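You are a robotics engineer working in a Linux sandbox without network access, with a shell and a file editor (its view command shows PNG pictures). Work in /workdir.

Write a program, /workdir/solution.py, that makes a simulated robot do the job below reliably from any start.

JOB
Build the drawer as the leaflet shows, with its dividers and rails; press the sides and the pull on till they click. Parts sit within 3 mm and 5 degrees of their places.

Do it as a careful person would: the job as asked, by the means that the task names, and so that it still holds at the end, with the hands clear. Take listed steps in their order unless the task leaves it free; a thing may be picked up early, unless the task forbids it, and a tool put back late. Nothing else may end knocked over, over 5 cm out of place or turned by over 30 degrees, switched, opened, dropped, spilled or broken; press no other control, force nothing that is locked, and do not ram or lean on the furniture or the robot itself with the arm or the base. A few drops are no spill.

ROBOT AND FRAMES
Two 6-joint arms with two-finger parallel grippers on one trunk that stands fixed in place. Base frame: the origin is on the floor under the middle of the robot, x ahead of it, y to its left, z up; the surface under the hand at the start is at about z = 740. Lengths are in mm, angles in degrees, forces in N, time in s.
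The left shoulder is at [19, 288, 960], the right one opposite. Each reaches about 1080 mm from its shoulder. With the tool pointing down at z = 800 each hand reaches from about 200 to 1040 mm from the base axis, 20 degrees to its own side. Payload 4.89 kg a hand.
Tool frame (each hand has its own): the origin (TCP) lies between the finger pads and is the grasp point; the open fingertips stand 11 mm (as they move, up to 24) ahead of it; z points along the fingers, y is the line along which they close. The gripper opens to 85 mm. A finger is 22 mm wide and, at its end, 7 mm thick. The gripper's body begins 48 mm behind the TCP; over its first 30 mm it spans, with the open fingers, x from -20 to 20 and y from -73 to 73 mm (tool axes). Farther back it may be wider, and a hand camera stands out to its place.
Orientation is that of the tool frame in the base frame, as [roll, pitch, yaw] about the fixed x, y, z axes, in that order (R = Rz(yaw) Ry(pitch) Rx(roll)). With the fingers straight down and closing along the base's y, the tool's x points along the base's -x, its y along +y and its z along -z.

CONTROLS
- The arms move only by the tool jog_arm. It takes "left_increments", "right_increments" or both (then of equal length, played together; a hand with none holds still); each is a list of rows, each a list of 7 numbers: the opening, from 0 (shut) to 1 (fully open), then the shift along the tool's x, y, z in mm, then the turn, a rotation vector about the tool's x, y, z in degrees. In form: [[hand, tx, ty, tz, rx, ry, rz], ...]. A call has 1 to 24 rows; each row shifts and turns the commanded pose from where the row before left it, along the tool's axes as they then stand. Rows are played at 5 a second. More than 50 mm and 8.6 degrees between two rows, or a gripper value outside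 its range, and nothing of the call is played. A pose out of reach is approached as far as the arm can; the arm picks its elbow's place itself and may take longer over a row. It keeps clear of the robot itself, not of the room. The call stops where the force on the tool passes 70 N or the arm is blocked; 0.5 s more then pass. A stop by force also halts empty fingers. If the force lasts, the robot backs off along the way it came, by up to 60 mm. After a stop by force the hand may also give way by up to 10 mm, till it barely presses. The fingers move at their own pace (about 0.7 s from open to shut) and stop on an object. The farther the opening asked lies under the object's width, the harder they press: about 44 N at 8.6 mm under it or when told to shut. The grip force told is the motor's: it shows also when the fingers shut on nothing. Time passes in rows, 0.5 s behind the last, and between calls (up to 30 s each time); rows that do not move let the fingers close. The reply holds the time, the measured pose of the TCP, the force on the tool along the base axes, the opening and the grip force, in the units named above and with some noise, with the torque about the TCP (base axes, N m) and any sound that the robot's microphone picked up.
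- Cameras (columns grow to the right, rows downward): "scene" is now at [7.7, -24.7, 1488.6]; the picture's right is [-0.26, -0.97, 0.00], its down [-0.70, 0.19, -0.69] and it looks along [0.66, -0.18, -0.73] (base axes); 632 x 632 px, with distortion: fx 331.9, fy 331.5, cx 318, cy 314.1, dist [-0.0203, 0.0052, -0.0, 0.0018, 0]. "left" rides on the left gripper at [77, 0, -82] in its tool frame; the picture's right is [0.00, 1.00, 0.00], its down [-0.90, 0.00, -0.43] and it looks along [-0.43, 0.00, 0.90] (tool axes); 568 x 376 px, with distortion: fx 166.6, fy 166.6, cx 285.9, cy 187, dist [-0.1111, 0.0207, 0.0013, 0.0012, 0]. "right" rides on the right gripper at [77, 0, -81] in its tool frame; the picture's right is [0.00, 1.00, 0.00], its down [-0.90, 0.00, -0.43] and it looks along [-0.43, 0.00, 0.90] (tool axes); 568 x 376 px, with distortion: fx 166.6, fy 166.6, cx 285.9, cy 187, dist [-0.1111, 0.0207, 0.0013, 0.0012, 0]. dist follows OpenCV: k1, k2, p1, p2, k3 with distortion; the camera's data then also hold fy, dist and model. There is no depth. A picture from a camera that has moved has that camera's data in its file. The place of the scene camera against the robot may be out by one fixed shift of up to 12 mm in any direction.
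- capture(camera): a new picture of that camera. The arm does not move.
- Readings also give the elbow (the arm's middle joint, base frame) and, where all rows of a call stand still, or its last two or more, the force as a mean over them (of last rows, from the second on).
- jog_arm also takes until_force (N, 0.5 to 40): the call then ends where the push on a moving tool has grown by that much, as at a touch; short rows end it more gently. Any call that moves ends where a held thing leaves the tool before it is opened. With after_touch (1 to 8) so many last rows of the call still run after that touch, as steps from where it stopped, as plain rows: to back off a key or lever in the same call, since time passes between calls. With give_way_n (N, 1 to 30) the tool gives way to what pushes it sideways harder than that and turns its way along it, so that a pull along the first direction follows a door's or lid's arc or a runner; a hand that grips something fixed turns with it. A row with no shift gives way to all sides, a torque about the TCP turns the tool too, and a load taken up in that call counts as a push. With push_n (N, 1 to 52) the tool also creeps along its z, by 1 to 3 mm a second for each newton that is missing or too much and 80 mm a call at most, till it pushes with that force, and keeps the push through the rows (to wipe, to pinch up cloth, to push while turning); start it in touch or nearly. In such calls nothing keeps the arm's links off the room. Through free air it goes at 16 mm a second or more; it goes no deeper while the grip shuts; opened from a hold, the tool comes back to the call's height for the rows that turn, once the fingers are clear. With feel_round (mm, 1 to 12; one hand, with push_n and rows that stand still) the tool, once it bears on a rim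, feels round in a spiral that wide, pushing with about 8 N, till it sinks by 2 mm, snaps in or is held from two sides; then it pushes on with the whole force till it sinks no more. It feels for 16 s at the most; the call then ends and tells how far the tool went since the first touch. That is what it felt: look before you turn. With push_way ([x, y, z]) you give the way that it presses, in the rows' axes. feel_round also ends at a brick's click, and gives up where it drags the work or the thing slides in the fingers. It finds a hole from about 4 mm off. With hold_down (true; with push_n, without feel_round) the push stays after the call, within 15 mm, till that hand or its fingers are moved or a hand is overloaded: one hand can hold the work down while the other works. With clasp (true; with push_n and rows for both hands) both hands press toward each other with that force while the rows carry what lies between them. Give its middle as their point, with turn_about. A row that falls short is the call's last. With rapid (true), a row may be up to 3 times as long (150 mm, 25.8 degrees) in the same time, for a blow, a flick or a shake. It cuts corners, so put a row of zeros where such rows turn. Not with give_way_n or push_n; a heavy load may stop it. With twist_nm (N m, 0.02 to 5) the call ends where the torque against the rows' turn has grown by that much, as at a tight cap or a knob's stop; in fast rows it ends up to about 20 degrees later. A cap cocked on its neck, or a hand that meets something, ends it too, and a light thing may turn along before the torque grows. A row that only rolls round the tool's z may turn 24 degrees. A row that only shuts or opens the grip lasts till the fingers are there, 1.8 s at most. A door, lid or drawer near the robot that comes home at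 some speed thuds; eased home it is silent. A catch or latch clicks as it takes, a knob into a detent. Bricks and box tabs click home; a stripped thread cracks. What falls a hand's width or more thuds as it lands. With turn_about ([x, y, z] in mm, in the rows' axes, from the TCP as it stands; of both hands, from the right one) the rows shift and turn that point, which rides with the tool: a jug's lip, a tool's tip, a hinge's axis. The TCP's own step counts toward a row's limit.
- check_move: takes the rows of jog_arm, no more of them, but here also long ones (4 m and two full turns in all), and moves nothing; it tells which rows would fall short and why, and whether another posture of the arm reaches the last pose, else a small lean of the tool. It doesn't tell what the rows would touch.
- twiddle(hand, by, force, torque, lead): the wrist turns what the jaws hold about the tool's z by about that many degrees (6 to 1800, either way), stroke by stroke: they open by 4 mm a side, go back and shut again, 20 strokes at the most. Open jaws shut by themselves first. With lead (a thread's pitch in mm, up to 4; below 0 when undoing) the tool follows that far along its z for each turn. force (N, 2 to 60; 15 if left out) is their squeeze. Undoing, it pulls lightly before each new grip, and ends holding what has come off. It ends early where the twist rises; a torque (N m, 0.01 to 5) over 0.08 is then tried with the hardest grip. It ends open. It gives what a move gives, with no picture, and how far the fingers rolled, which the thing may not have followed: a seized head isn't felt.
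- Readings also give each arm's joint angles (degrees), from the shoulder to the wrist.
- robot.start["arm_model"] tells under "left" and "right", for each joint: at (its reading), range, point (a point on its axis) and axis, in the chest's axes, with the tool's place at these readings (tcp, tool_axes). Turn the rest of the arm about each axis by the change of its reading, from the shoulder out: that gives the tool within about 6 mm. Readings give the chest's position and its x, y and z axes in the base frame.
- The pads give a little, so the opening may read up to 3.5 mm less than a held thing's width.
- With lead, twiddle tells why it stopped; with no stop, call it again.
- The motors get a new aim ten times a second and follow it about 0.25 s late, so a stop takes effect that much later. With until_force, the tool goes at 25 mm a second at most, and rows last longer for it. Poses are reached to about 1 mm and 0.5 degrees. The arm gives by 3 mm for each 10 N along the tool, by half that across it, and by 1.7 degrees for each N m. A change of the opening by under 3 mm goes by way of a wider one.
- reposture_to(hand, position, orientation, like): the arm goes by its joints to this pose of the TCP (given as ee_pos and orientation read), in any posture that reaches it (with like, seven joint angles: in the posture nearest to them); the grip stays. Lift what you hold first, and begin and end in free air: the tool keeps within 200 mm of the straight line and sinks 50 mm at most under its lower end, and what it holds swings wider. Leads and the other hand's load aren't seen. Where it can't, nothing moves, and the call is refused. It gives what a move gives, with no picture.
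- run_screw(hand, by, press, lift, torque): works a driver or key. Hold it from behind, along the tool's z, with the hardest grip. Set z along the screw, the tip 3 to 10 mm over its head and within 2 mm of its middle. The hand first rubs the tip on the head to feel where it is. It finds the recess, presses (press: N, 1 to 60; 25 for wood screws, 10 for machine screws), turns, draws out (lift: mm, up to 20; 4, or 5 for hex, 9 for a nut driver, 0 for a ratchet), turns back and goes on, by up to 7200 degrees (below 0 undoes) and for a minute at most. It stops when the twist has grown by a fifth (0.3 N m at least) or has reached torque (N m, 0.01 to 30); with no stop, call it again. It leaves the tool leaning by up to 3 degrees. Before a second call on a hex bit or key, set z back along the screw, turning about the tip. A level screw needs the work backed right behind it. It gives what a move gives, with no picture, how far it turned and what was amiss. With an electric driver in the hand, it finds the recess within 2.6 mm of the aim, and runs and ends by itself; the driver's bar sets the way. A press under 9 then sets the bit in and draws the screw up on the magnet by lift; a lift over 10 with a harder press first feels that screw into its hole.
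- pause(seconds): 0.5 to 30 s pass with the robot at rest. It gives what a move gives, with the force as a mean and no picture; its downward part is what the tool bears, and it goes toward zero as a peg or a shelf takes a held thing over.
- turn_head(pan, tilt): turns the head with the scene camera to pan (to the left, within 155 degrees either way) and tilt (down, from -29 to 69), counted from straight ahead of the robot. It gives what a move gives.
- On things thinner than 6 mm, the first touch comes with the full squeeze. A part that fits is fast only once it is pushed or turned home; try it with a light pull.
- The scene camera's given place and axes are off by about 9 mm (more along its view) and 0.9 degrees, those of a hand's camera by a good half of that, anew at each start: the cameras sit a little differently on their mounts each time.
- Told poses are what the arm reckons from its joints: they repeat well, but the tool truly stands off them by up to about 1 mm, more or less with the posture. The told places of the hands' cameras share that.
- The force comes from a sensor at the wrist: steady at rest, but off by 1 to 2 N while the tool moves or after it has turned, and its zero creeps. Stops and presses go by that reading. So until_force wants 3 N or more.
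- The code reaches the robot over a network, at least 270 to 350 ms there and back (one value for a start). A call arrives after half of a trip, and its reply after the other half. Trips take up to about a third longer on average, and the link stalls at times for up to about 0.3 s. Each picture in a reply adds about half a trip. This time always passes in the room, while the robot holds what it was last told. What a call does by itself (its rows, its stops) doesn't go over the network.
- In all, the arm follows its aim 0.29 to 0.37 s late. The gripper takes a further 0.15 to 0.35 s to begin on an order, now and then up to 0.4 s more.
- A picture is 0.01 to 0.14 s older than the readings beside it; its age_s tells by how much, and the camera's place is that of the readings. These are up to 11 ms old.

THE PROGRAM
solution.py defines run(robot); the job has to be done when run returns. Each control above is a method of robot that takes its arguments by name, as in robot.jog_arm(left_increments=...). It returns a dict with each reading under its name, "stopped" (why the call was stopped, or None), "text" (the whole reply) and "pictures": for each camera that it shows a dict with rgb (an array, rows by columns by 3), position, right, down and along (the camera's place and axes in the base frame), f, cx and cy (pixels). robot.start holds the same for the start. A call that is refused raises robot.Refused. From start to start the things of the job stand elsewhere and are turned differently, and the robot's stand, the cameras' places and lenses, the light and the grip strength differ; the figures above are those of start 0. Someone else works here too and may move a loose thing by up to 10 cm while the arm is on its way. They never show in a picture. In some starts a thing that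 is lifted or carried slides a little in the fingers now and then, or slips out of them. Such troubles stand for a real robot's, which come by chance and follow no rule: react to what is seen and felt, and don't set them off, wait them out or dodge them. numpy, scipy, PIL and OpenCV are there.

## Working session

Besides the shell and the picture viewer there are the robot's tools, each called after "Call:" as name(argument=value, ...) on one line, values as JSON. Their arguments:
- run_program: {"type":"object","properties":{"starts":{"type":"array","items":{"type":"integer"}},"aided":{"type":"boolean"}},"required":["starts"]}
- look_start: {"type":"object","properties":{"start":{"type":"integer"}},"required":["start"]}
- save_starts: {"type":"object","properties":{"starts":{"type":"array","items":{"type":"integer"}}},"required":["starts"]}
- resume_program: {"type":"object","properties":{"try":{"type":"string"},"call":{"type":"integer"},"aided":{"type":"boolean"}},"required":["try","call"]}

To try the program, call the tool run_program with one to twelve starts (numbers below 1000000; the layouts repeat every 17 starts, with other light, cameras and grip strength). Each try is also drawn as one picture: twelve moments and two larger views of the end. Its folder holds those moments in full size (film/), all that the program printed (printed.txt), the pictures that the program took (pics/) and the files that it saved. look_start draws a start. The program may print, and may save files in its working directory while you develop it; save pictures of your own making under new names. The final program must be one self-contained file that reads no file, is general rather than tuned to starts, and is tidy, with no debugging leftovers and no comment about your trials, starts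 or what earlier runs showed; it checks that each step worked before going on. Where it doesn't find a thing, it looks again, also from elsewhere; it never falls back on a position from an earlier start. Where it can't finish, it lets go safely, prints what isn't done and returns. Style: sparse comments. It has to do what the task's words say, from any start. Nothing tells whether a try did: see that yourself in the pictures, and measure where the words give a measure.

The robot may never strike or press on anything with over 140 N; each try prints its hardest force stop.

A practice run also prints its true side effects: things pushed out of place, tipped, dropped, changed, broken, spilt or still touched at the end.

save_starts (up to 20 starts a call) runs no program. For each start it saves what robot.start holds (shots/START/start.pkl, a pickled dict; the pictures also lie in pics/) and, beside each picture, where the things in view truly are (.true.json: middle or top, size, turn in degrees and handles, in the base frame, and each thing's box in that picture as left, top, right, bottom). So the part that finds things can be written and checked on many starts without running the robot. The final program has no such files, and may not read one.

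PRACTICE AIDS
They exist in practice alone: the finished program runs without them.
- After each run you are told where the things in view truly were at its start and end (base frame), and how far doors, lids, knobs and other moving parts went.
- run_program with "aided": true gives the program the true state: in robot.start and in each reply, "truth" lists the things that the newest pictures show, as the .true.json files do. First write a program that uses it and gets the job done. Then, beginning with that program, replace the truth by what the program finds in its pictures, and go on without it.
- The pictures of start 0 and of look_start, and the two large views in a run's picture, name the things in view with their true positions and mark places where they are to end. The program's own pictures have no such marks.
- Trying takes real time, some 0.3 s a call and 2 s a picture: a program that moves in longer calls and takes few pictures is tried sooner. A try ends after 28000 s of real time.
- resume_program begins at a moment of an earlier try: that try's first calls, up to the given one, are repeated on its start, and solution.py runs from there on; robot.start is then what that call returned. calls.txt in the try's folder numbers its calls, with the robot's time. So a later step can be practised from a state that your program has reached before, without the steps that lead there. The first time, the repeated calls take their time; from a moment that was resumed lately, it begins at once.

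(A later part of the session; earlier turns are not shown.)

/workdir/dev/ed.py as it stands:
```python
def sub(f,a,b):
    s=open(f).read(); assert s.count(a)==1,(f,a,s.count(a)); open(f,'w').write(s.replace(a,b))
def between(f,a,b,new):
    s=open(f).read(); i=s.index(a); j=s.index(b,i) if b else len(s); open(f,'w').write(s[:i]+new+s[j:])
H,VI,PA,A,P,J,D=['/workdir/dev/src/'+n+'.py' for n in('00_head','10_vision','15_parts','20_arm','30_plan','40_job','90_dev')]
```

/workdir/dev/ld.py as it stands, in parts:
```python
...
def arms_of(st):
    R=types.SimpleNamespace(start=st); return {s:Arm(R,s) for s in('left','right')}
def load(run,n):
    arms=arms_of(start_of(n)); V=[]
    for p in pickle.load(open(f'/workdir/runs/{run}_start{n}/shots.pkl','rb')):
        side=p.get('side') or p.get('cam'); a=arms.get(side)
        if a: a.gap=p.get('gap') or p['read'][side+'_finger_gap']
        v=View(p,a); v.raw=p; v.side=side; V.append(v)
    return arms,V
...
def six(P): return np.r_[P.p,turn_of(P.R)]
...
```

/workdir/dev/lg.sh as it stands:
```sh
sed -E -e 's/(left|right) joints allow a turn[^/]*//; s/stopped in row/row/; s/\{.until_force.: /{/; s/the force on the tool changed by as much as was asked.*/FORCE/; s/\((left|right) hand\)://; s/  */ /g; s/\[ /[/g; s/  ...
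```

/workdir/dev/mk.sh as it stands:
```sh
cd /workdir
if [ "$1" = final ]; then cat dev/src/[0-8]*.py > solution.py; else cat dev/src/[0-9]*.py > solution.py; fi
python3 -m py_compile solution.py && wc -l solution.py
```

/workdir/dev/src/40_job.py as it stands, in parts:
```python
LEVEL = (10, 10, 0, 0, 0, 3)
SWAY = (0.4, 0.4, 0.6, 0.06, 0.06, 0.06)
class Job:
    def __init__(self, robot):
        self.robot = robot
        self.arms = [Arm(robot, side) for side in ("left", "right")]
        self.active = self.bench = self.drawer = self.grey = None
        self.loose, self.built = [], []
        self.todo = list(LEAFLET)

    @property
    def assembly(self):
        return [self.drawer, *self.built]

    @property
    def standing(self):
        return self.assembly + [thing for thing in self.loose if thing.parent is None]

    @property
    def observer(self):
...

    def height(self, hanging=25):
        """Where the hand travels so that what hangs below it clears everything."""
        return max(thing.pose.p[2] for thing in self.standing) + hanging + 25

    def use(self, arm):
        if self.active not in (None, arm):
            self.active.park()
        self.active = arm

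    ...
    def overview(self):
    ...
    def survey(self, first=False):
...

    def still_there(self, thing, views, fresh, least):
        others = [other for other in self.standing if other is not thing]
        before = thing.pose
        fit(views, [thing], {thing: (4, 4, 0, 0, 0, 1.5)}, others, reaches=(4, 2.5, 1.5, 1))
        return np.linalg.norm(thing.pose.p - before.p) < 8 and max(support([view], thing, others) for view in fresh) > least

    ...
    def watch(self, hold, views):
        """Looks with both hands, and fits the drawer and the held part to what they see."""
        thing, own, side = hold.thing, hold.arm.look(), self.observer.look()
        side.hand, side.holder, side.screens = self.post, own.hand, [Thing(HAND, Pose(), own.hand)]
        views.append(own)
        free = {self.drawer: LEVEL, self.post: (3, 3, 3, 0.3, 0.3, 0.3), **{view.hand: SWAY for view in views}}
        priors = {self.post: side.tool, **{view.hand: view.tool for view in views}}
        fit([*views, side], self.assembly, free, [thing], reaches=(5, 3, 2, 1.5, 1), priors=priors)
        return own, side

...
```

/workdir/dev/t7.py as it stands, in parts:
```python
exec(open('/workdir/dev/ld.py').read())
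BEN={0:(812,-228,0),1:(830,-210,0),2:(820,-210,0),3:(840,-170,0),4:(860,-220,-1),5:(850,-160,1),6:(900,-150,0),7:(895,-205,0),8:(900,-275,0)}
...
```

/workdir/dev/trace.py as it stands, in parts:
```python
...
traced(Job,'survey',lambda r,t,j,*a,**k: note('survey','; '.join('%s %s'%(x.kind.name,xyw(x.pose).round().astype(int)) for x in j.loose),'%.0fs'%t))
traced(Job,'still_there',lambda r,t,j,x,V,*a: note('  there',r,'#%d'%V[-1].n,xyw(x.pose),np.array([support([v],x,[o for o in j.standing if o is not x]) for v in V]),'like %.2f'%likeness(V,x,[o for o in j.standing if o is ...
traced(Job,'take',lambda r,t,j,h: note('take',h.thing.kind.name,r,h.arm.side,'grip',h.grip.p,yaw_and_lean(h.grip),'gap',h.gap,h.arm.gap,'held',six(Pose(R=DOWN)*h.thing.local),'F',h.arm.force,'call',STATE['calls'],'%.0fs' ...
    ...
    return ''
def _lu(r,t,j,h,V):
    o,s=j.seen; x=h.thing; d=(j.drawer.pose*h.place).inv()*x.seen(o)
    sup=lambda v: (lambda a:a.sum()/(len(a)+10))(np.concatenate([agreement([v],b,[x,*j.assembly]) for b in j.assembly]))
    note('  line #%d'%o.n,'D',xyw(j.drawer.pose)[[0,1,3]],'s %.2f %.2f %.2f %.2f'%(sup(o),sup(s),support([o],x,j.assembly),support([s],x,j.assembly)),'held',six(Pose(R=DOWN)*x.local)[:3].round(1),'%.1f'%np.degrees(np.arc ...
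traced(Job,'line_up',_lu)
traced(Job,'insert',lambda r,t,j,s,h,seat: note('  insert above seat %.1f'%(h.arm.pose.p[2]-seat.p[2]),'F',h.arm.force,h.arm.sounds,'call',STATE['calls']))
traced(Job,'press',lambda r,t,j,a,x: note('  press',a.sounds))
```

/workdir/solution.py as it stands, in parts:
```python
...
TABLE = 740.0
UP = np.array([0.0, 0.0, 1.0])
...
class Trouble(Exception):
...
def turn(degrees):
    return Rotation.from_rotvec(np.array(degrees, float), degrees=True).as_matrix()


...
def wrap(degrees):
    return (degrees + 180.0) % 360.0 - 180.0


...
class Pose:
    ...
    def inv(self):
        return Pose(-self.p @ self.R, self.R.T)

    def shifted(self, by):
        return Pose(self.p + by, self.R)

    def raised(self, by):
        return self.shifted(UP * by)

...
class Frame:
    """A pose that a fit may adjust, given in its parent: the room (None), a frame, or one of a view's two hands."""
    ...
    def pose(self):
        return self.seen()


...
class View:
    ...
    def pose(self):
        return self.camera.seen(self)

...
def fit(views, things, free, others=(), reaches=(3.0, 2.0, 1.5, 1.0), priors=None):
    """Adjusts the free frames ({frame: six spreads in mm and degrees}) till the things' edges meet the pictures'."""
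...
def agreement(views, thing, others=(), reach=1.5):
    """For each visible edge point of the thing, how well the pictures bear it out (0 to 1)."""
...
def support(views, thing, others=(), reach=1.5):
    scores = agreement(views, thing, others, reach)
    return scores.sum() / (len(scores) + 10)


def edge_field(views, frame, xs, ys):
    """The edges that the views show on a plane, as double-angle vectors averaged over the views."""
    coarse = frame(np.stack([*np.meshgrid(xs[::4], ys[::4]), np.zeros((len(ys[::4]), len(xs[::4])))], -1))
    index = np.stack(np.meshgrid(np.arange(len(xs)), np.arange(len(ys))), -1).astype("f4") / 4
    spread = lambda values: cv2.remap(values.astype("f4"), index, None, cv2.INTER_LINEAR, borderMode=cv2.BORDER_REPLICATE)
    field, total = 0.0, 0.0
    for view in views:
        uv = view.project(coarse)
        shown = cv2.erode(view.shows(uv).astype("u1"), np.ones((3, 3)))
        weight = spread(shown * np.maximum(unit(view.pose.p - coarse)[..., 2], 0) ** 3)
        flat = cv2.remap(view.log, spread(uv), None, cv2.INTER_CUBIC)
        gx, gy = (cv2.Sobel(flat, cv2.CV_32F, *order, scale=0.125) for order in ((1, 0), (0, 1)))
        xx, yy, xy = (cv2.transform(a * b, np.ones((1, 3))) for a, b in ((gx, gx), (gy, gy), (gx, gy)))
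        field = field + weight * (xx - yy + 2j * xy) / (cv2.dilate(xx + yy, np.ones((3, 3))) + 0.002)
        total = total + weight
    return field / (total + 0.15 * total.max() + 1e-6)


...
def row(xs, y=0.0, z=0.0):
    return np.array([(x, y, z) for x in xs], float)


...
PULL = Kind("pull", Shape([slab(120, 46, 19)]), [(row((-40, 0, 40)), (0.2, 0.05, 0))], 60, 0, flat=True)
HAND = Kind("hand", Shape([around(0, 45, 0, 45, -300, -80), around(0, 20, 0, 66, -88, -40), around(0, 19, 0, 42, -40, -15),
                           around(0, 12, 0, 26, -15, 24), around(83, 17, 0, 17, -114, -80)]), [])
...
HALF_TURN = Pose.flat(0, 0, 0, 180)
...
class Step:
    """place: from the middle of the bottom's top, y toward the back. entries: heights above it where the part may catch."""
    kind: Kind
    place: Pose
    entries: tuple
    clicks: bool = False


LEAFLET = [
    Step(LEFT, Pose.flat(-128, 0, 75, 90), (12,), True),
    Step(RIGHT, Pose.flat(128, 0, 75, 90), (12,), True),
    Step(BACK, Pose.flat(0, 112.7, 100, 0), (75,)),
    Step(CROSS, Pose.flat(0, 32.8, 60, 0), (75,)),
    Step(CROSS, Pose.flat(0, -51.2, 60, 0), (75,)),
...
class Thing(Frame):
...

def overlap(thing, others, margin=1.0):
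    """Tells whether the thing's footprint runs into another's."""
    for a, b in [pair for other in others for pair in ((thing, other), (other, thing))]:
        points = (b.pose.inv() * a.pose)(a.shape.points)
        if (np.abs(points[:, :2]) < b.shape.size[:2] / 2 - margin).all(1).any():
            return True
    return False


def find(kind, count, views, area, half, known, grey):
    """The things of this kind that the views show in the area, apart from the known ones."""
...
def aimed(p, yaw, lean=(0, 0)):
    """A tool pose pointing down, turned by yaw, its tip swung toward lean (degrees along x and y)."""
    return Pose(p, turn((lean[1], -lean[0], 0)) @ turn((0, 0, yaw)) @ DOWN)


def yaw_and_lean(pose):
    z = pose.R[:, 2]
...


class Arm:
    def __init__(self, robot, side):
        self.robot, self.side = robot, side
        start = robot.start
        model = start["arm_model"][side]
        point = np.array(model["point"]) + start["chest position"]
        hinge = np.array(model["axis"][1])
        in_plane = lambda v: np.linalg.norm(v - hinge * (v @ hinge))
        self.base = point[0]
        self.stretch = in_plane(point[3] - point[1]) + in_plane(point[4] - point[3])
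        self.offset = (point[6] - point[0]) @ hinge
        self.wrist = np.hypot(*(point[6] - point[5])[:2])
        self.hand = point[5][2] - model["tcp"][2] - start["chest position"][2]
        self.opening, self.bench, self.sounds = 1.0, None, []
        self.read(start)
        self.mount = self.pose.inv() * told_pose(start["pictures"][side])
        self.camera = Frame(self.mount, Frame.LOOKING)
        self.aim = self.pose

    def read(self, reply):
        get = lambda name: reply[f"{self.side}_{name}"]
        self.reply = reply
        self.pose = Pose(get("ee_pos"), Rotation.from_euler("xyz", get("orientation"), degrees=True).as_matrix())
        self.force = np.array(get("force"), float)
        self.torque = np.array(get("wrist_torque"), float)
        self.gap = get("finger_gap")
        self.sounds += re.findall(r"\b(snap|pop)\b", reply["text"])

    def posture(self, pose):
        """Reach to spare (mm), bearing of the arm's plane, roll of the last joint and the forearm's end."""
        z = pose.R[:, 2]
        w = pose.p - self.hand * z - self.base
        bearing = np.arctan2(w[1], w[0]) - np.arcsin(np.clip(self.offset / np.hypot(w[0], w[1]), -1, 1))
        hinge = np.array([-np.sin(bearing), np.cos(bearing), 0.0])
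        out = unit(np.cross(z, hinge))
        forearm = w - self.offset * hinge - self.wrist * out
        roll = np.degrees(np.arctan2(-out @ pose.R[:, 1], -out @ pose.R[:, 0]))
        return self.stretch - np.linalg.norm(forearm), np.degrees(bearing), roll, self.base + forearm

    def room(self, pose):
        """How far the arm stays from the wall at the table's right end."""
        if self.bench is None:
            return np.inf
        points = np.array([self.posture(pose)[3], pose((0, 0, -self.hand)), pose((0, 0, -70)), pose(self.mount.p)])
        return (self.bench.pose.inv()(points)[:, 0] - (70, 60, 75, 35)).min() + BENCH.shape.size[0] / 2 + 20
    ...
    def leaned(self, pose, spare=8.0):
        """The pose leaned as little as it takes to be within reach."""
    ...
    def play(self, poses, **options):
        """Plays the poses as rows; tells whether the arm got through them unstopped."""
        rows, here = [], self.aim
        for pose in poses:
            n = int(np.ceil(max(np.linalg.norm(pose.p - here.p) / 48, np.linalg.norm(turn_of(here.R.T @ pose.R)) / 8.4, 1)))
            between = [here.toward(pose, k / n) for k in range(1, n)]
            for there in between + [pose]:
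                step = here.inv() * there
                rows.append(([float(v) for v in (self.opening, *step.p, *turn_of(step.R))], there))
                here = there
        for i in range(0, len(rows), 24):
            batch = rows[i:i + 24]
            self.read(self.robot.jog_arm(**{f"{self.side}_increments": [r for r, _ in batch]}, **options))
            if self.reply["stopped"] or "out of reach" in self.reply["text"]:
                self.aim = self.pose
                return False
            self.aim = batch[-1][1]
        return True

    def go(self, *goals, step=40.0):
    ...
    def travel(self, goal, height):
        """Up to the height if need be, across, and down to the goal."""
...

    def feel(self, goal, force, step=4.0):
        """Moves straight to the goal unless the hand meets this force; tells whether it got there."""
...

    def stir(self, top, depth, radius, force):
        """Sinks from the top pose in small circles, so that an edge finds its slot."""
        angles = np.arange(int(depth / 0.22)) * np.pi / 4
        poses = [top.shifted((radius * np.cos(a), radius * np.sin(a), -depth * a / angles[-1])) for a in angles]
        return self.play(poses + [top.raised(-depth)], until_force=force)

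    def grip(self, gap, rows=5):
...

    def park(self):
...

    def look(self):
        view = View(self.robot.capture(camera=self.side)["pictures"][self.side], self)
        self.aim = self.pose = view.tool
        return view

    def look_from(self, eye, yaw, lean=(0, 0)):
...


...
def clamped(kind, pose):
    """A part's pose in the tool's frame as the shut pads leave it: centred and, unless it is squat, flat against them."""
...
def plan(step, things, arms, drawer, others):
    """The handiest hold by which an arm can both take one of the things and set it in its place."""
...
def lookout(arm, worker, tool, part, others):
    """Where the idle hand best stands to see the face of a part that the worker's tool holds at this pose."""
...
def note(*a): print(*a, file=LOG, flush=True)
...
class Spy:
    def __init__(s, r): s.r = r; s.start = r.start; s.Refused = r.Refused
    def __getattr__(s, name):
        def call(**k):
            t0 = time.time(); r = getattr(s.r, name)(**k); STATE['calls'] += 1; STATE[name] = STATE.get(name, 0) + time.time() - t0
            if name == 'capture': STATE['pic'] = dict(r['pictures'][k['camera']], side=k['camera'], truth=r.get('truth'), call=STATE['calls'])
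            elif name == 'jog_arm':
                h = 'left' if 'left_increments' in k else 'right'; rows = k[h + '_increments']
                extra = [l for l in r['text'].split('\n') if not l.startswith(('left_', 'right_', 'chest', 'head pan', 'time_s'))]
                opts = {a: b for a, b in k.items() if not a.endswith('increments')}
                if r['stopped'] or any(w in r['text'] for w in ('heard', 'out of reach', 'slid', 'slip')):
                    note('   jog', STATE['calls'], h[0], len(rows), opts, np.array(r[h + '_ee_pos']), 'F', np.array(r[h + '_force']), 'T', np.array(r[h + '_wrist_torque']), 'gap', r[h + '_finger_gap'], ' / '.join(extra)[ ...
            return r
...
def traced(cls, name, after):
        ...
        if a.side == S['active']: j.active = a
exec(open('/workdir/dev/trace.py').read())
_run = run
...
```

View /workdir/runs/015_start11/film.png

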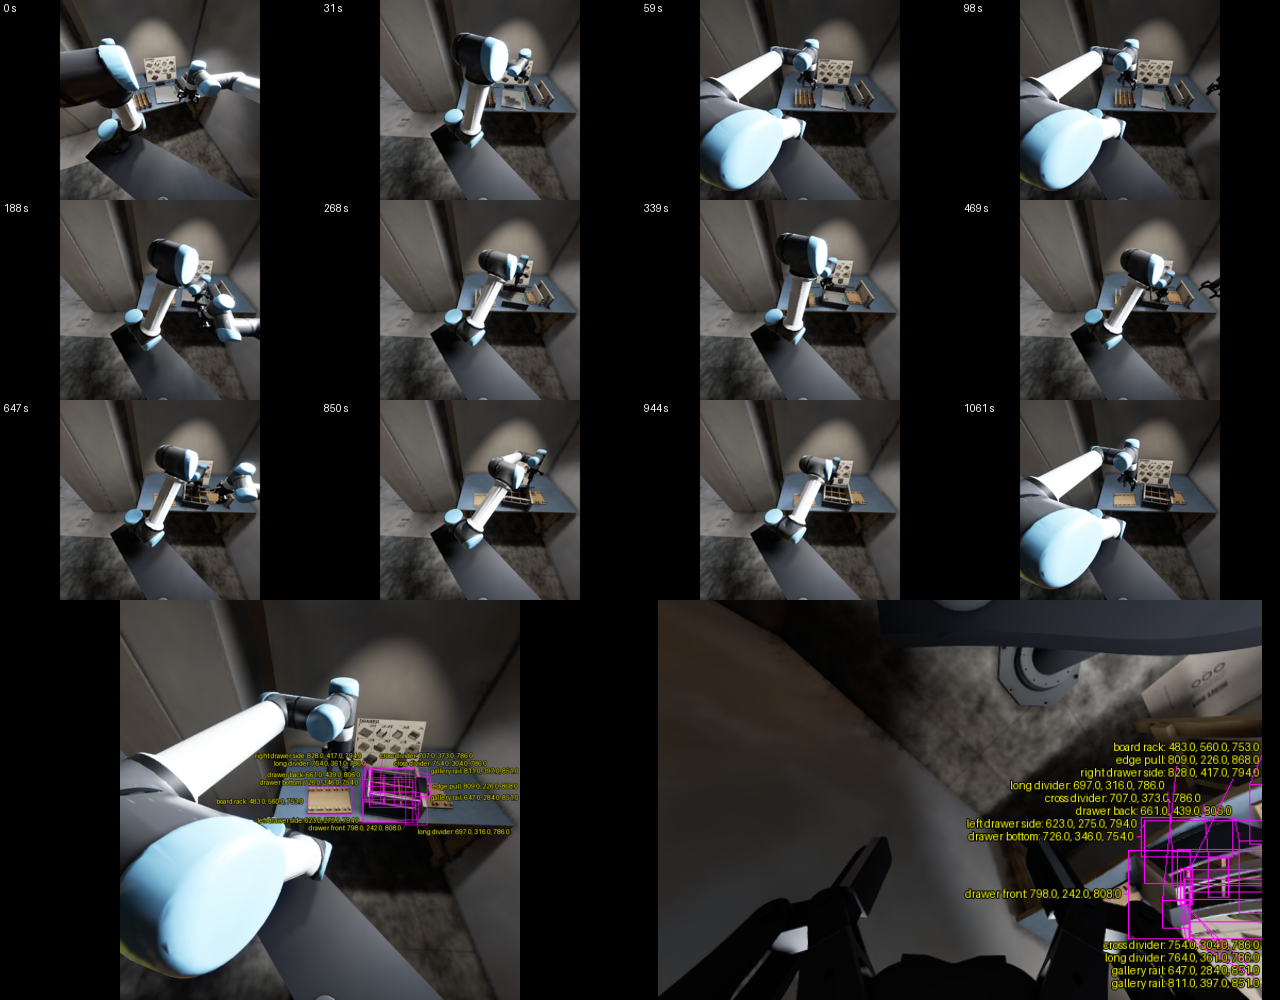

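```bash
cd /workdir; ls view; for n in 1 4 5; do echo == $n; sh dev/lg.sh 015_start$n 190 | tail -8; done; python3 - <<'E'
import json
d=json.load(open('/workdir/shots/0/pics/000_scene.true.json'))
for t in d['things']: print(t)
print([k for k in d if k!='things'])
E
```

```text
a.png
b.png
c.png
== 1
 line #31 D [659.7 -208.6 -97.] s 0.67 0.61 0.56 0.62 held [-0.6 -0.1 9.8] -0.2 off [0. 1.5 0.8 -0.1 -0.1 -0.] true dz -0.3 h 0/0.4
set left side None call 77 61s
STEP right side call 77
 there True #36 [708.9 -467.6 824. 1.] [0.48 0.45] like 0.68
 there True #37 [709.4 -467.8 824. 0.8] [0.48 0.46 0.6] like 0.71
 jog 86 r 5 {} [709.2 -466.9 863.8] F [0.2 0.2 -0.7] T [-0.01 0.02 -0.04] gap 0.0 / row 5 the held thing left the tool; the commanded pose is now the measured one
take TROUBLE the right arm was stopped: row 5 the held thing left the tool; the commanded pose is now the measured one
END 86 calls 38 shots 600 s jog 141 capture 60
== 4
set back None call 143 62s
STEP cross divider call 143
 there True #64 [766.2 86.4 809. -177.7] [0.58 0.59] like 0.83
 there True #65 [766.3 86.4 809. -177.7] [0.58 0.59 0.72] like 0.93
take cross divider True right grip [20. 0. -8.] (180.0, ([0., 0.])) gap 28.0 8.0 held [20.94 0. 8.56 0.16 0. 180.] F [0.1 -0.1 -1.5] call 152 16s
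 jog 153 r 12 {} [712.5 -99.5 983.2] F [0.7 -0.2 0.2] T [0.05 0.09 -0.01] gap 0.0 / heard: thud / row 11 the held thing left the tool; the commanded pose is now the measured one
set_in TROUBLE the right arm was stopped: row 11 the held thing left the tool; the commanded pose is now the measured one
END 153 calls 66 shots 764 s jog 267 capture 102
== 5
set cross divider None call 213 82s
STEP long divider call 213
 there True #92 [691.4 259.4 809. 174.8] [0.7 0.74] like 0.97
 there True #93 [691.5 259.8 809. 174.8] [0.69 0.71 0.68] like 0.95
take long divider True left grip [20. 0. -8.] (180.0, ([0., 0.])) gap 28.0 8.0 held [20.02 0. 7.97 0.31 -0. -180.] F [0.5 -0.1 -1.] call 222 20s
 jog 223 l 15 {} [657.4 134.7 982.4] F [0.7 2.4 -0.4] T [-0.27 0.08 -0.06] gap 0.0 / heard: thud / row 10 the held thing left the tool; the commanded pose is now the measured one
set_in TROUBLE the left arm was stopped: row 10 the held thing left the tool; the commanded pose is now the measured one
END 223 calls 94 shots 1032 s jog 444 capture 155
{'name': 'drawer bottom', 'centre': [690.0, -221.0, 754.0], 'size': [270.0, 250.0, 28.0], 'yaw': -86.0, 'tilt': 0, 'foot_top_z': [740.0, 768.0], 'box': [276, 281, 386, 361]}
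{'name': 'drawer back', 'centre': [771.0, -534.0, 799.0], 'size': [241.0, 12.0, 100.0], 'yaw': -5.0, 'tilt': 0, 'foot_top_z': [749.0, 849.0], 'box': [397, 244, 433, 307]}
{'name': 'drawer front', 'centre': [765.0, -596.0, 816.0], 'size': [300.0, 34.0, 134.0], 'yaw': -5.0, 'tilt': 0, 'foot_top_z': [749.0, 883.0], 'box': [414, 224, 464, 312]}
{'name': 'cross divider', 'centre': [671.0, 37.0, 779.0], 'size': [241.0, 8.0, 60.0], 'yaw': 11.0, 'tilt': 0, 'foot_top_z': [749.0, 809.0], 'box': [228, 297, 258, 369]}
{'name': 'long divider', 'centre': [653.0, 128.0, 779.0], 'size': [228.0, 8.0, 60.0], 'yaw': 11.0, 'tilt': 0, 'foot_top_z': [749.0, 809.0], 'box': [197, 307, 224, 379]}
{'name': 'cross divider', 'centre': [662.0, 83.0, 779.0], 'size': [241.0, 8.0, 60.0], 'yaw': 11.0, 'tilt': 0, 'foot_top_z': [749.0, 809.0], 'box': [213, 302, 241, 375]}
{'name': 'long divider', 'centre': [645.0, 173.0, 779.0], 'size': [228.0, 8.0, 60.0], 'yaw': 11.0, 'tilt': 0, 'foot_top_z': [749.0, 809.0], 'box': [182, 312, 206, 386]}
{'name': 'gallery rail', 'centre': [873.0, -65.0, 749.0], 'size': [10.0, 237.0, 18.0], 'yaw': 171.0, 'tilt': 0, 'foot_top_z': [740.0, 758.0], 'box': [233, 283, 304, 293]}
{'name': 'gallery rail', 'centre': [760.0, -407.0, 749.0], 'size': [10.0, 237.0, 18.0], 'yaw': -91.0, 'tilt': 0, 'foot_top_z': [740.0, 758.0], 'box': [363, 268, 392, 319]}
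{'name': 'left drawer side', 'centre': [681.0, -15.0, 786.0], 'size': [20.0, 250.0, 75.0], 'yaw': -79.0, 'tilt': 0, 'foot_top_z': [749.0, 824.0], 'box': [242, 288, 278, 364]}
{'name': 'right drawer side', 'centre': [776.0, -469.0, 786.0], 'size': [20.0, 250.0, 75.0], 'yaw': -95.0, 'tilt': 0, 'foot_top_z': [749.0, 824.0], 'box': [379, 246, 412, 311]}
{'name': 'edge pull', 'centre': [873.0, -273.0, 749.0], 'size': [120.0, 46.0, 19.0], 'yaw': -92.0, 'tilt': 0, 'foot_top_z': [740.0, 759.0], 'box': [310, 269, 347, 286]}
{'name': 'board rack', 'centre': [663.0, 81.0, 753.0], 'size': [232.0, 200.0, 27.0], 'yaw': -79.0, 'tilt': 0, 'foot_top_z': [740.0, 767.0], 'box': [182, 312, 279, 386]}
{'name': 'board rack', 'centre': [770.0, -538.0, 753.0], 'size': [176.0, 200.0, 27.0], 'yaw': -95.0, 'tilt': 0, 'foot_top_z': [740.0, 767.0], 'box': [378, 266, 439, 308]}
['time_s']
```

```bash
cd /workdir; sh dev/lg.sh 015_start8 175 | awk '/STEP back/,/STEP long/' | grep -v there | head -48; python3 - <<'E'
import pickle
s=pickle.load(open('/workdir/shots/2/start.pkl','rb'))
print(s['arm_model']['right']['range'])
E
```

```text
STEP back call 114
take back True right grip [-20. 0. -8.] (0.0, ([0., 0.])) gap 32.0 12.0 held [20.09 0. 10.01 0. -0.3 0.] F [0. 0.3 -2.4] call 123 16s
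 line #54 D [720.8 -252.3 -97.7] s 0.69 0.54 0.51 0.70 held [20.9 0. 8.9] -0.2 off [0.9 -0.1 103.8 0.1 0.4 -1.2] true dz 0.2 h 1/1.7
 line #56 D [720.7 -252.4 -97.7] s 0.68 0.53 0.52 0.71 held [21.1 1. 8.2] -0.3 off [-0.1 0. 82.3 0.2 -0.1 -0.2] true dz 1.7 h 0/0.6
 line #58 D [720.9 -252.5 -97.7] s 0.68 0.54 0.51 0.68 held [20.8 0.9 8.5] -0.7 off [-0.3 0.8 71.6 0.1 -1. 0.1] true dz 1.4 h 4/4.4
 line #60 D [720.9 -252.5 -97.6] s 0.67 0.54 0.54 0.70 held [21. 1.2 8.3] -0.7 off [-0.8 -1.6 83.6 0.4 -0.5 -0.1] true dz 1.4 h 2/2.0
 line #62 D [721. -252.5 -97.6] s 0.68 0.55 0.54 0.68 held [22.1 1.2 8.3] -0.2 off [2.5 -0.2 71.9 -0.2 0.7 0.2] true dz 1.1 h 2/2.8
 line #64 D [720.9 -252.3 -97.7] s 0.66 0.56 0.55 0.69 held [21.8 1. 8.] -0.3 off [-0.3 -1.9 83.6 -0.1 0.1 0.2] true dz 1.4 h 0/0.4
 line #66 D [721.3 -251.8 -97.4] s 0.70 0.55 0.57 0.69 held [21.5 1.2 8.6] -0.3 off [1. -0.3 70.4 0.2 -0.3 -0.6] true dz 1.6 h 2/1.3
 jog 157 r 8 {10} [836.3 -245.3 846.2] F [-0.4 -0.1 0.7] T [-0.02 -0.08 -0.06] gap 12.0 / row 8 FORCE
 insert above seat -2.1 F [-0.4 -0.1 0.7] [] call 157
 line #68 D [722. -250.4 -97.] s 0.60 0.55 0.58 0.67 held [20.7 1.2 7.7] -0.7 off [1.1 -0.6 -2.3 0.3 -0.3 -0.8] true dz 2.3 h 0/1.2
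set back None call 165 112s
STEP cross divider call 165
take cross divider True right grip [20. 0. -8.] (180.0, ([0., 0.])) gap 28.0 8.0 held [20.58 0. 8.63 0.31 0. 180.] F [0. 0.2 -1.3] call 174 26s
 line #76 D [721.1 -250.2 -97.1] s 0.70 0.55 0.43 0.67 held [20.9 0.3 9.2] -1.0 off [-0.5 -0.3 105.5 -0.2 -1. -0.9] true dz -0.5 h 0/4.1
 line #78 D [721.1 -250. -97.1] s 0.67 0.57 0.50 0.61 held [20.4 0.4 8.] -0.8 off [0.5 0.3 82.1 0.1 0.5 -0.] true dz 0.9 h 4/2.2
 line #80 D [720.7 -249.9 -97.] s 0.68 0.57 0.53 0.64 held [20.5 1. 8.8] -0.5 off [0.2 -0.1 71.3 0.2 0.5 -0.2] true dz -0.3 h 3/1.9
 line #82 D [720.8 -249.8 -97.] s 0.69 0.56 0.50 0.65 held [22.1 1.2 8.5] -0.5 off [-3.4 0.3 83.1 0.2 0.3 0.3] true dz -0.1 h 2/1.4
 line #84 D [721. -249.9 -97.] s 0.66 0.59 0.53 0.64 held [20.9 1.3 9.1] -0.7 off [0. -0.1 72.3 -0.1 -0.4 -0.4] true dz -0.3 h 0/1.5
 line #86 D [720.8 -250.2 -97.1] s 0.68 0.57 0.56 0.59 held [20.5 1.3 8.5] -0.5 off [-1.8 1. 82.3 0.2 0.1 -0.2] true dz 0.7 h 1/0.5
 line #88 D [720.7 -250.1 -97.] s 0.67 0.57 0.50 0.68 held [21.8 1.5 9.4] -0.6 off [-1.2 0.2 71.3 -0.2 -0. -0.] true dz -0.3 h 1/0.1
 jog 208 r 8 {10} [751.7 -276.8 807.] F [0.6 -0.1 0.9] T [0.03 -0.08 -0.22] gap 8.0 / row 7 FORCE
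 insert above seat -0.7 F [0.6 -0.1 0.9] [] call 208
 line #90 D [720.2 -250.2 -97.] s 0.59 0.55 0.50 0.64 held [21.4 1.8 8.2] 0.5 off [-0.5 0.3 -0.6 -0.1 1. -0.] true dz 0.6 h 0/4.3
set cross divider None call 216 142s
STEP cross divider call 216
take cross divider True right grip [20. 0. -8.] (180.0, ([0., 0.])) gap 28.0 8.0 held [20.79 0. 9.81 0.47 -0. -180.] F [0.1 0.5 -1.5] call 225 19s
 line #98 D [721.1 -250.6 -97.1] s 0.75 0.58 0.52 0.67 held [21.5 0.6 9.8] -0.3 off [-0.3 -0.7 105. -0.2 -0.8 -1.] true dz -1.0 h 1/3.3
 line #100 D [721.2 -250.6 -97.1] s 0.73 0.60 0.59 0.56 held [21.1 1.1 9.4] 0.2 off [0.3 -0.9 82.9 0.3 0.9 0.3] true dz 0.1 h 4/3.6
 line #102 D [721.1 -250.5 -97.] s 0.71 0.58 0.58 0.71 held [21.3 1.2 10.] 0.2 off [-0.4 0.5 70.2 -0.3 -0.3 -0.2] true dz -0.2 h 1/1.4
 jog 241 r 8 {10} [668. -267.2 806.6] F [0.5 0.4 0.7] T [-0.13 0.13 -0.29] gap 8.0 / row 7 FORCE
 insert above seat 0.0 F [0.5 0.4 0.7] [] call 241
 line #104 D [720.7 -250.3 -97.1] s 0.62 0.63 0.49 0.64 held [21.2 1.3 9.7] 0.3 off [-0. 0. -0.2 0.3 0.1 -0.1] true dz 0.2 h 0/0.4
set cross divider None call 249 84s
STEP long divider call 249
[[-170.0, 170.0], [-95.0, 112.0], [0.0, 0.0], [2.0, 164.0], [-66.0, 273.0], [-170.0, 170.0], [-175.0, 175.0]]
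```

```bash
cd /workdir; python3 - <<'E'
import cv2; print(cv2.__version__, hasattr(cv2,'createLineSegmentDetector'))
import pickle
s=pickle.load(open('/workdir/shots/2/start.pkl','rb')); print(list(s))
E
sed -n 1,6p runs/015_start11/calls.txt | cut -c1-200; grep -n "capture" dev/lib0.py dev/ex*.py dev/cal0.py | head
```

```text
4.12.0 True
['stopped', 'text', 'time_s', 'left_ee_pos', 'left_orientation', 'left_force', 'left_wrist_torque', 'left_finger_gap', 'left_grip_force', 'left_joint angles', 'left_elbow', 'right_ee_pos', 'right_orientation', 'right_force', 'right_wrist_torque', 'right_finger_gap', 'right_grip_force', 'right_joint angles', 'right_elbow', 'chest position', 'chest axes', 'head pan, tilt', 'pictures', 'arm_model']
1 2.2 s jog_arm
2 6.2 s jog_arm
3 6.5 s capture
4 10.0 s turn_head
5 10.3 s capture
6 16.0 s jog_arm
dev/lib0.py:31:        r=s.r.capture(camera=h)
dev/ex2.py:11:    r=robot.capture(camera='scene'); View(r['pictures']['scene']); truth=[r['truth']]
```

```bash
cd /workdir; cp -r dev/src dev/src_015; python3 - <<'E'
exec(open('/workdir/dev/ed.py').read())
sub(A,'''        self.opening, self.bench, self.sounds = 1.0, None, []
''','''        self.opening, self.sounds = 1.0, sounds
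        self.bench = self.partner = self.hold = None
''')
sub(A,'def __init__(self, robot, side):','def __init__(self, robot, side, sounds):')
between(A,'    def read(self, reply):','    def posture','''    def read(self, reply):
        get = lambda name: reply[f"{self.side}_{name}"]
        self.pose = Pose(get("ee_pos"), Rotation.from_euler("xyz", get("orientation"), degrees=True).as_matrix())
        self.force, self.gap = np.array(get("force"), float), get("finger_gap")

    def call(self, name, **arguments):
        try:
            self.reply = getattr(self.robot, name)(**arguments)
        except self.robot.Refused as refusal:
            raise Trouble(f"{name} was refused: {refusal}")
        self.sounds += re.findall(r"\\b(snap|pop)\\b", self.reply["text"])
        for arm in (self, self.partner):
            if f"{arm.side}_ee_pos" in self.reply:
                arm.read(self.reply)
        for arm in (self, self.partner):
            if arm.hold and (arm.gap < arm.hold.width / 2 or "left the tool" in (self.reply.get("stopped") or "")):
                self.aim, name = self.pose, arm.hold.thing.kind.name
                arm.unload()
                raise Trouble(f"the {name} slipped out of the fingers")

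    def unload(self):
        thing, self.hold = self.hold.thing, None
        thing.local, thing.parent = self.pose * thing.local, None

''')
sub(A,'''            self.read(self.robot.jog_arm(**{f"{self.side}_increments": [r for r, _ in batch]}, **options))''','''            self.call("jog_arm", **{f"{self.side}_increments": [r for r, _ in batch]}, **options)''')
sub(A,'''        view = View(self.robot.capture(camera=self.side)["pictures"][self.side], self)
''','''        self.call("capture", camera=self.side)
        view = View(self.reply["pictures"][self.side], self)
''')
sub(A,'return self.play(poses + [top.raised(-depth)], until_force=force)','return self.play(poses + [top.raised(-depth - k) for k in (0, 1.2, 2.4)], until_force=force)')
sub(P,'''    place: Pose
    gap: float
''','''    place: Pose
    gap: float
    origin: Pose = None

    @property
    def width(self):
        return self.thing.shape.size[1]
''')
between(J,'    def __init__(self, robot):','    @property\n    def assembly','''    def __init__(self, robot):
        self.robot, self.sounds = robot, []
        self.arms = left, right = [Arm(robot, side, self.sounds) for side in ("left", "right")]
        left.partner, right.partner = right, left
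        self.active = self.bench = self.drawer = self.grey = self.post = self.wanted = None
        self.loose, self.built = [], []
        self.todo = list(LEAFLET)

''')
between(J,'    @property\n    def observer','    def height','')
between(J,'    def still_there',None,'''    def search(self, thing):
        """Looks all round where the thing was last seen; tells whether it has turned up."""
        spot = Pose((*thing.pose.p[:2], TABLE), self.bench.pose.R)
        yaw = self.bench.pose.yaw - 90
        arm = min(self.arms, key=lambda arm: np.linalg.norm(arm.base - spot.p))
        self.use(arm)
        arm.opening = 1.0
        views = [arm.look_from(spot(eye), yaw) for eye in (
            (-150, -60, 290), (-130, 150, 300), (0, 40, 350), (130, 150, 300), (150, -60, 290))]
        known = [other for other in self.standing if other is not thing]
        found = find(thing.kind, 1, views, spot, (330, 330), known, self.grey)
        if found:
            thing.local = found[0].local
        return bool(found)

    def confirm(self, thing, views, fresh, least):
        others = [other for other in self.standing if other is not thing]
        before = thing.pose
        fit(views, [thing], {thing: (4, 4, 0, 0, 0, 1.5)}, others, reaches=(4, 2.5, 1.5, 1))
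        if np.linalg.norm(thing.pose.p - before.p) > 8 or max(support([view], thing, others) for view in fresh) < least:
            raise Trouble(f"the {thing.kind.name} is not where it was seen")

    def take(self, hold):
        arm, thing = hold.arm, hold.thing
        self.use(arm)
        arm.opening = 1.0
        yaw = yaw_and_lean(thing.pose * hold.grip)[0]
        eyes = [thing.pose.p + turn((0, 0, yaw)) @ (-40, aside, 250) for aside in (-110, 110)]
        views = [arm.look_from(eye, yaw) for eye in sorted(eyes, key=lambda eye: np.linalg.norm(eye - arm.aim.p))]
        self.confirm(thing, views, views, 0.38)
        arm.opening = hold.gap / 85
        arm.travel((thing.pose * hold.grip).raised(50), self.height())
        views.append(arm.look())
        self.confirm(thing, views, views[-1:], 0.15)
        if not arm.feel(thing.pose * hold.grip, 10):
            raise Trouble(f"the fingers do not get down to the {thing.kind.name}")
        arm.grip(0, 7)
        if abs(arm.gap - hold.width + 1) > 3.5:
            arm.grip(hold.gap)
            raise Trouble(f"the fingers did not close on the {thing.kind.name}")
        arm.hold, hold.origin = hold, thing.pose
        thing.local, thing.parent = clamped(thing.kind, arm.pose.inv() * thing.pose), Frame.HOLDING
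        arm.go(arm.aim.raised(48), step=12)

    def release(self, hold):
        arm = hold.arm
        arm.play([arm.pose.raised(0.1)])
        arm.unload()
        arm.grip(hold.gap)
        arm.go(arm.aim.raised(50), step=17)

    def put_back(self, hold):
        arm, seat = hold.arm, hold.origin * hold.thing.local.inv()
        arm.travel(seat.raised(35), self.height(hold.thing.shape.size[2] + 15))
        if arm.feel(seat.raised(21), 10) and not hold.thing.kind.flat:
            arm.stir(seat.raised(21), 9, 1.5, 12)
        arm.feel(seat.raised(-8), 8, 2)
        self.release(hold)

    def watch(self, hold, views):
        """Looks with both hands, and fits the drawer and the other hand's place to what they see."""
        own, side = hold.arm.look(), hold.arm.partner.look()
        side.hand, side.holder, side.screens = self.post, own.hand, [Thing(HAND, Pose(), own.hand)]
        views.append(own)
        free = {self.drawer: LEVEL, self.post: (3, 3, 3, 0.3, 0.3, 0.3), **{view.hand: SWAY for view in views}}
        priors = {self.post: side.tool, **{view.hand: view.tool for view in views}}
        fit([*views, side], self.assembly, free, [hold.thing], reaches=(5, 3, 2, 1.5, 1), priors=priors)
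        if overall([own, side], self.assembly, [hold.thing]) < 0.35:
            raise Trouble("the drawer is not where it was seen")
        return own, side

    def line_up(self, hold, views):
        """Looks, and gives the pose of the tool at which the held part sits in its place."""
        thing = hold.thing
        own, side = self.watch(hold, views)
        before, tries = thing.local, []
        for slide, pitch in itertools.product((0, 4, -4, 8, 12), (0, 2, -2, 4, -4, 6, -6)):
            thing.local = Pose((0, 0, slide), turn((0, pitch, 0))) * before
            tries.append((support([side], thing, self.assembly, 2.5) - 0.001 * (abs(slide) + 2 * abs(pitch)), thing.local))
        fits = []
        for local in [before] + [local for _, local in sorted(tries, key=lambda pair: -pair[0])[:3]]:
            thing.local = local
            fit([own, side], [thing], {thing: (3, 1, 3, 2 if thing.kind is PULL else 0.1, 2, 1)}, self.assembly, (4, 2.5, 1.5, 1))
            fits.append((sum(support([view], thing, self.assembly) for view in (own, side)), thing.local))
        thing.local = max(fits, key=lambda pair: pair[0])[1]
        return own.tool * own.hand.local.inv() * self.drawer.pose * hold.place * thing.local.inv()

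    def above(self, hold, seat):
        """How far the higher end of the held part stands above its place."""
        ends = hold.thing.local(row((-0.5, 0.5)) * hold.thing.shape.size)
        return (hold.arm.pose(ends) - seat(ends))[:, 2].max()

    def bring(self, step, hold):
        """Carries the part to just above its place, with the other hand looking on."""
        arm, thing, entry = hold.arm, hold.thing, step.entries[0]
        seat = self.drawer.pose * hold.place * thing.local.inv()
        height = self.height(thing.shape.size[2] + 15)
        aside = hold.place.p * [1, 1, 0] @ self.drawer.pose.R.T
        aside = seat.R[:, 1] * -np.sign(seat.R[:, 1] @ aside + 1e-6) * 50
        arm.travel(arm.leaned(seat.shifted(aside + UP * max(height - seat.p[2], entry + 50))), height)
        views = [arm.look()]
        fit(views, self.assembly, {self.drawer: LEVEL}, [thing], reaches=(5, 3, 2, 1.5))
        if overall(views, self.assembly, [thing]) < 0.3:
            raise Trouble("the drawer is not where it was seen")
        seat = self.drawer.pose * hold.place * thing.local.inv()
        arm.travel(seat.raised(entry + 30), arm.aim.p[2])
        post = lookout(arm.partner, arm, seat, (self.drawer.pose * hold.place).raised(entry), self.standing)
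        arm.partner.travel(post, TABLE + 260)
        self.post = Frame(arm.partner.pose)
        arm.go(self.line_up(hold, views).raised(entry + 8))
        return self.line_up(hold, views)

    def insert(self, step, hold, seat):
        """Lowers the part past every edge that may catch it, and down to its place."""
        arm, stuck = hold.arm, Trouble(f"the {hold.thing.kind.name} does not go in")
        for entry in step.entries:
            for radius in (1.2, 1.6, 2.0, 2.5):
                if arm.feel(seat.raised(entry + 2.5), 12):
                    arm.stir(seat.raised(entry + 2.5), 8, radius, 14)
                seat = self.line_up(hold, [])
                if self.above(hold, seat) < entry - 3:
                    break
                arm.go(arm.aim.raised(18), step=9)
                arm.go(seat.raised(entry + 8), step=9)
                seat = self.line_up(hold, [])
            else:
                raise stuck
        arm.feel(seat.raised(4), 12)
        for force in (10, 15, 20):
            arm.feel(seat.raised(-8), force, 1.5)
            seat = self.line_up(hold, [])
            if "snap" in self.sounds if step.clicks else self.above(hold, seat) < 4:
                return
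        if self.above(hold, seat) > 5:
            raise stuck

    def press(self, arm, thing):
        """Presses on the part's top with shut fingers till it clicks."""
        yaw = yaw_and_lean(arm.aim)[0] if thing.kind is PULL else wrap(2 * (thing.pose.yaw + 90 - arm.posture(arm.aim)[1])) / 2 + arm.posture(arm.aim)[1]
        spot = aimed(thing.pose((0, 11 if thing.kind is PULL else 0, 24)), yaw)
        self.use(arm)
        arm.opening = 0.0
        arm.travel(arm.leaned(spot.raised(20)), self.height())
        self.sounds.clear()
        for force in (20, 35):
            if "snap" not in self.sounds:
                arm.feel(arm.aim.raised(-40), force, 2.0)
        arm.go(arm.aim.raised(50))
        return "snap" in self.sounds

    def sits(self, hold):
        """Tells whether the part, let go of, is seen in its place."""
        thing = hold.thing
        thing.local, thing.parent = hold.place, self.drawer
        try:
            views = self.watch(hold, [])
            fit(views, [thing], {thing: (1, 1, 3, 0.5, 1, 0.5)}, self.assembly, (4, 2.5, 1.5, 1))
            return misfit(thing, hold.place) < 4.5 and support(views, thing, self.assembly) > 0.3
        finally:
            thing.local, thing.parent = thing.pose, None

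    def set_in(self, step, hold):
        arm, thing = hold.arm, hold.thing
        seat = self.bring(step, hold)
        self.sounds.clear()
        self.insert(step, hold, seat)
        clicked, popped = "snap" in self.sounds, "pop" in self.sounds
        self.release(hold)
        sits = self.sits(hold)
        arm.partner.park()
        if step.clicks and not (clicked and not popped) and not self.press(arm, thing):
            if thing.kind is PULL:
                thing.local = thing.local * HALF_TURN
            raise Trouble(f"the {thing.kind.name} does not click")
        if not (sits or step.clicks):
            raise Trouble(f"the {thing.kind.name} does not sit in its place")
        thing.local, thing.parent = hold.place, self.drawer
        self.loose.remove(thing)
        self.built.append(thing)

    def let_go(self):
        """Sets down whatever a hand holds and draws both hands back."""
        for arm in self.arms:
            if arm is not self.active:
                arm.park()
        if self.active.hold:
            self.put_back(self.active.hold)
        self.active.go(self.active.leaned(self.active.aim.raised(max(self.height() - self.active.aim.p[2], 5))))

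    def build(self, step):
        for attempt in range(5):
            self.wanted = None
            try:
                things = [thing for thing in self.loose if thing.kind is step.kind]
                hold = plan(step, things, self.arms, self.drawer, self.standing)
                if not hold:
                    raise Trouble(f"no {step.kind.name} is seen where a hand can take it")
                self.wanted = hold.thing
                self.take(hold)
                return self.set_in(step, hold)
            except Trouble as trouble:
                print(trouble)
                self.let_go()
                if "click" in str(trouble):
                    continue
                if not (self.wanted and self.search(self.wanted)):
                    if self.wanted: return STOP()
                    self.survey()
        raise Trouble(f"the {step.kind.name} is not in its place")

    def work(self):
        self.overview()
        self.survey(first=True)
        while self.todo:
            self.build(self.todo[0])
            self.todo.pop(0)
        self.active.park()


def STOP():
    raise Trouble("lost")


def run(robot):
    job = Job(robot)
    try:
        job.work()
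    except Trouble as trouble:
        print(trouble)
''')
sub(VI,'''def edge_field(''','''def overall(views, things, others=()):
    scores = np.concatenate([agreement(views, thing, [*things, *others]) for thing in things])
    return scores.sum() / (len(scores) + 10)


def edge_field(''')
sub(PA,'''def overlap(''','''def misfit(thing, local):
    """How far the thing's ends are from where they would be at this pose."""
    ends = row((-0.5, 0.5)) * thing.shape.size
    return np.linalg.norm(thing.local(ends) - local(ends), axis=1).max()


def overlap(''')
sub(D,"s.Refused = r.Refused","s.Refused = r.Refused")
sub(D,"            if name == 'capture': STATE['pic']","            if name == 'capture' and 'keys' not in STATE: STATE['keys'] = 1; note('capture keys', list(r))\n            if name == 'capture' and 'heard' in r['text']: note('   capture', r['text'][-200:].replace('\\n', ' / '))\n            if name == 'capture': STATE['pic']")
T='/workdir/dev/trace.py'
sub(T,"traced(Job,'still_there',lambda r,t,j,x,V,*a: note('  there',r,","traced(Job,'confirm',lambda r,t,j,x,V,*a: note('  there',")
sub(T,"def _lu(r,t,j,h,V):\n    o,s=j.seen;","traced(Job,'watch',lambda r,t,j,*a: STATE.update(seen=r))\ndef _lu(r,t,j,h,V):\n    o,s=STATE['seen'];")
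sub(T,"h.arm.sounds,","j.sounds,")
sub(T,"note('  press',a.sounds))","""note('  press',j.sounds))
traced(Job,'sits',lambda r,t,j,h: note('  sits',r,six((j.drawer.pose*h.place).inv()*h.thing.pose).round(1),'s %.2f %.2f'%tuple(support([v],h.thing,j.assembly) for v in STATE['seen'])))
def _true(x): return [(y['centre'],y['yaw'],y['tilt'],y['foot_top_z']) for s in SHOTS[-3:-2] for y in s['truth'] or [] if x.kind.name.split()[0] in y['name'] and x.kind.name.split()[-1] in y['name']]
traced(Job,'search',lambda r,t,j,x: note('search',r,'#%d'%len(SHOTS),six(x.pose).round(),'TRUE',_true(x),'%.0fs'%t))
traced(Job,'put_back',lambda r,t,j,h: note('put back',six(h.origin.inv()*h.thing.pose).round(1)))""")
sub('/workdir/dev/ld.py',"{s:Arm(R,s) for s in('left','right')}","{s:Arm(R,s,[]) for s in('left','right')}")
E
sed -i 's/self\.observer/hold.arm.partner/' dev/src/40_job.py; grep -n observer dev/src/*.py; sh dev/mk.sh; python3 -m pyflakes solution.py 2>&1 | head
```

```text
1172 solution.py
python3.13: No module named pyflakes
```

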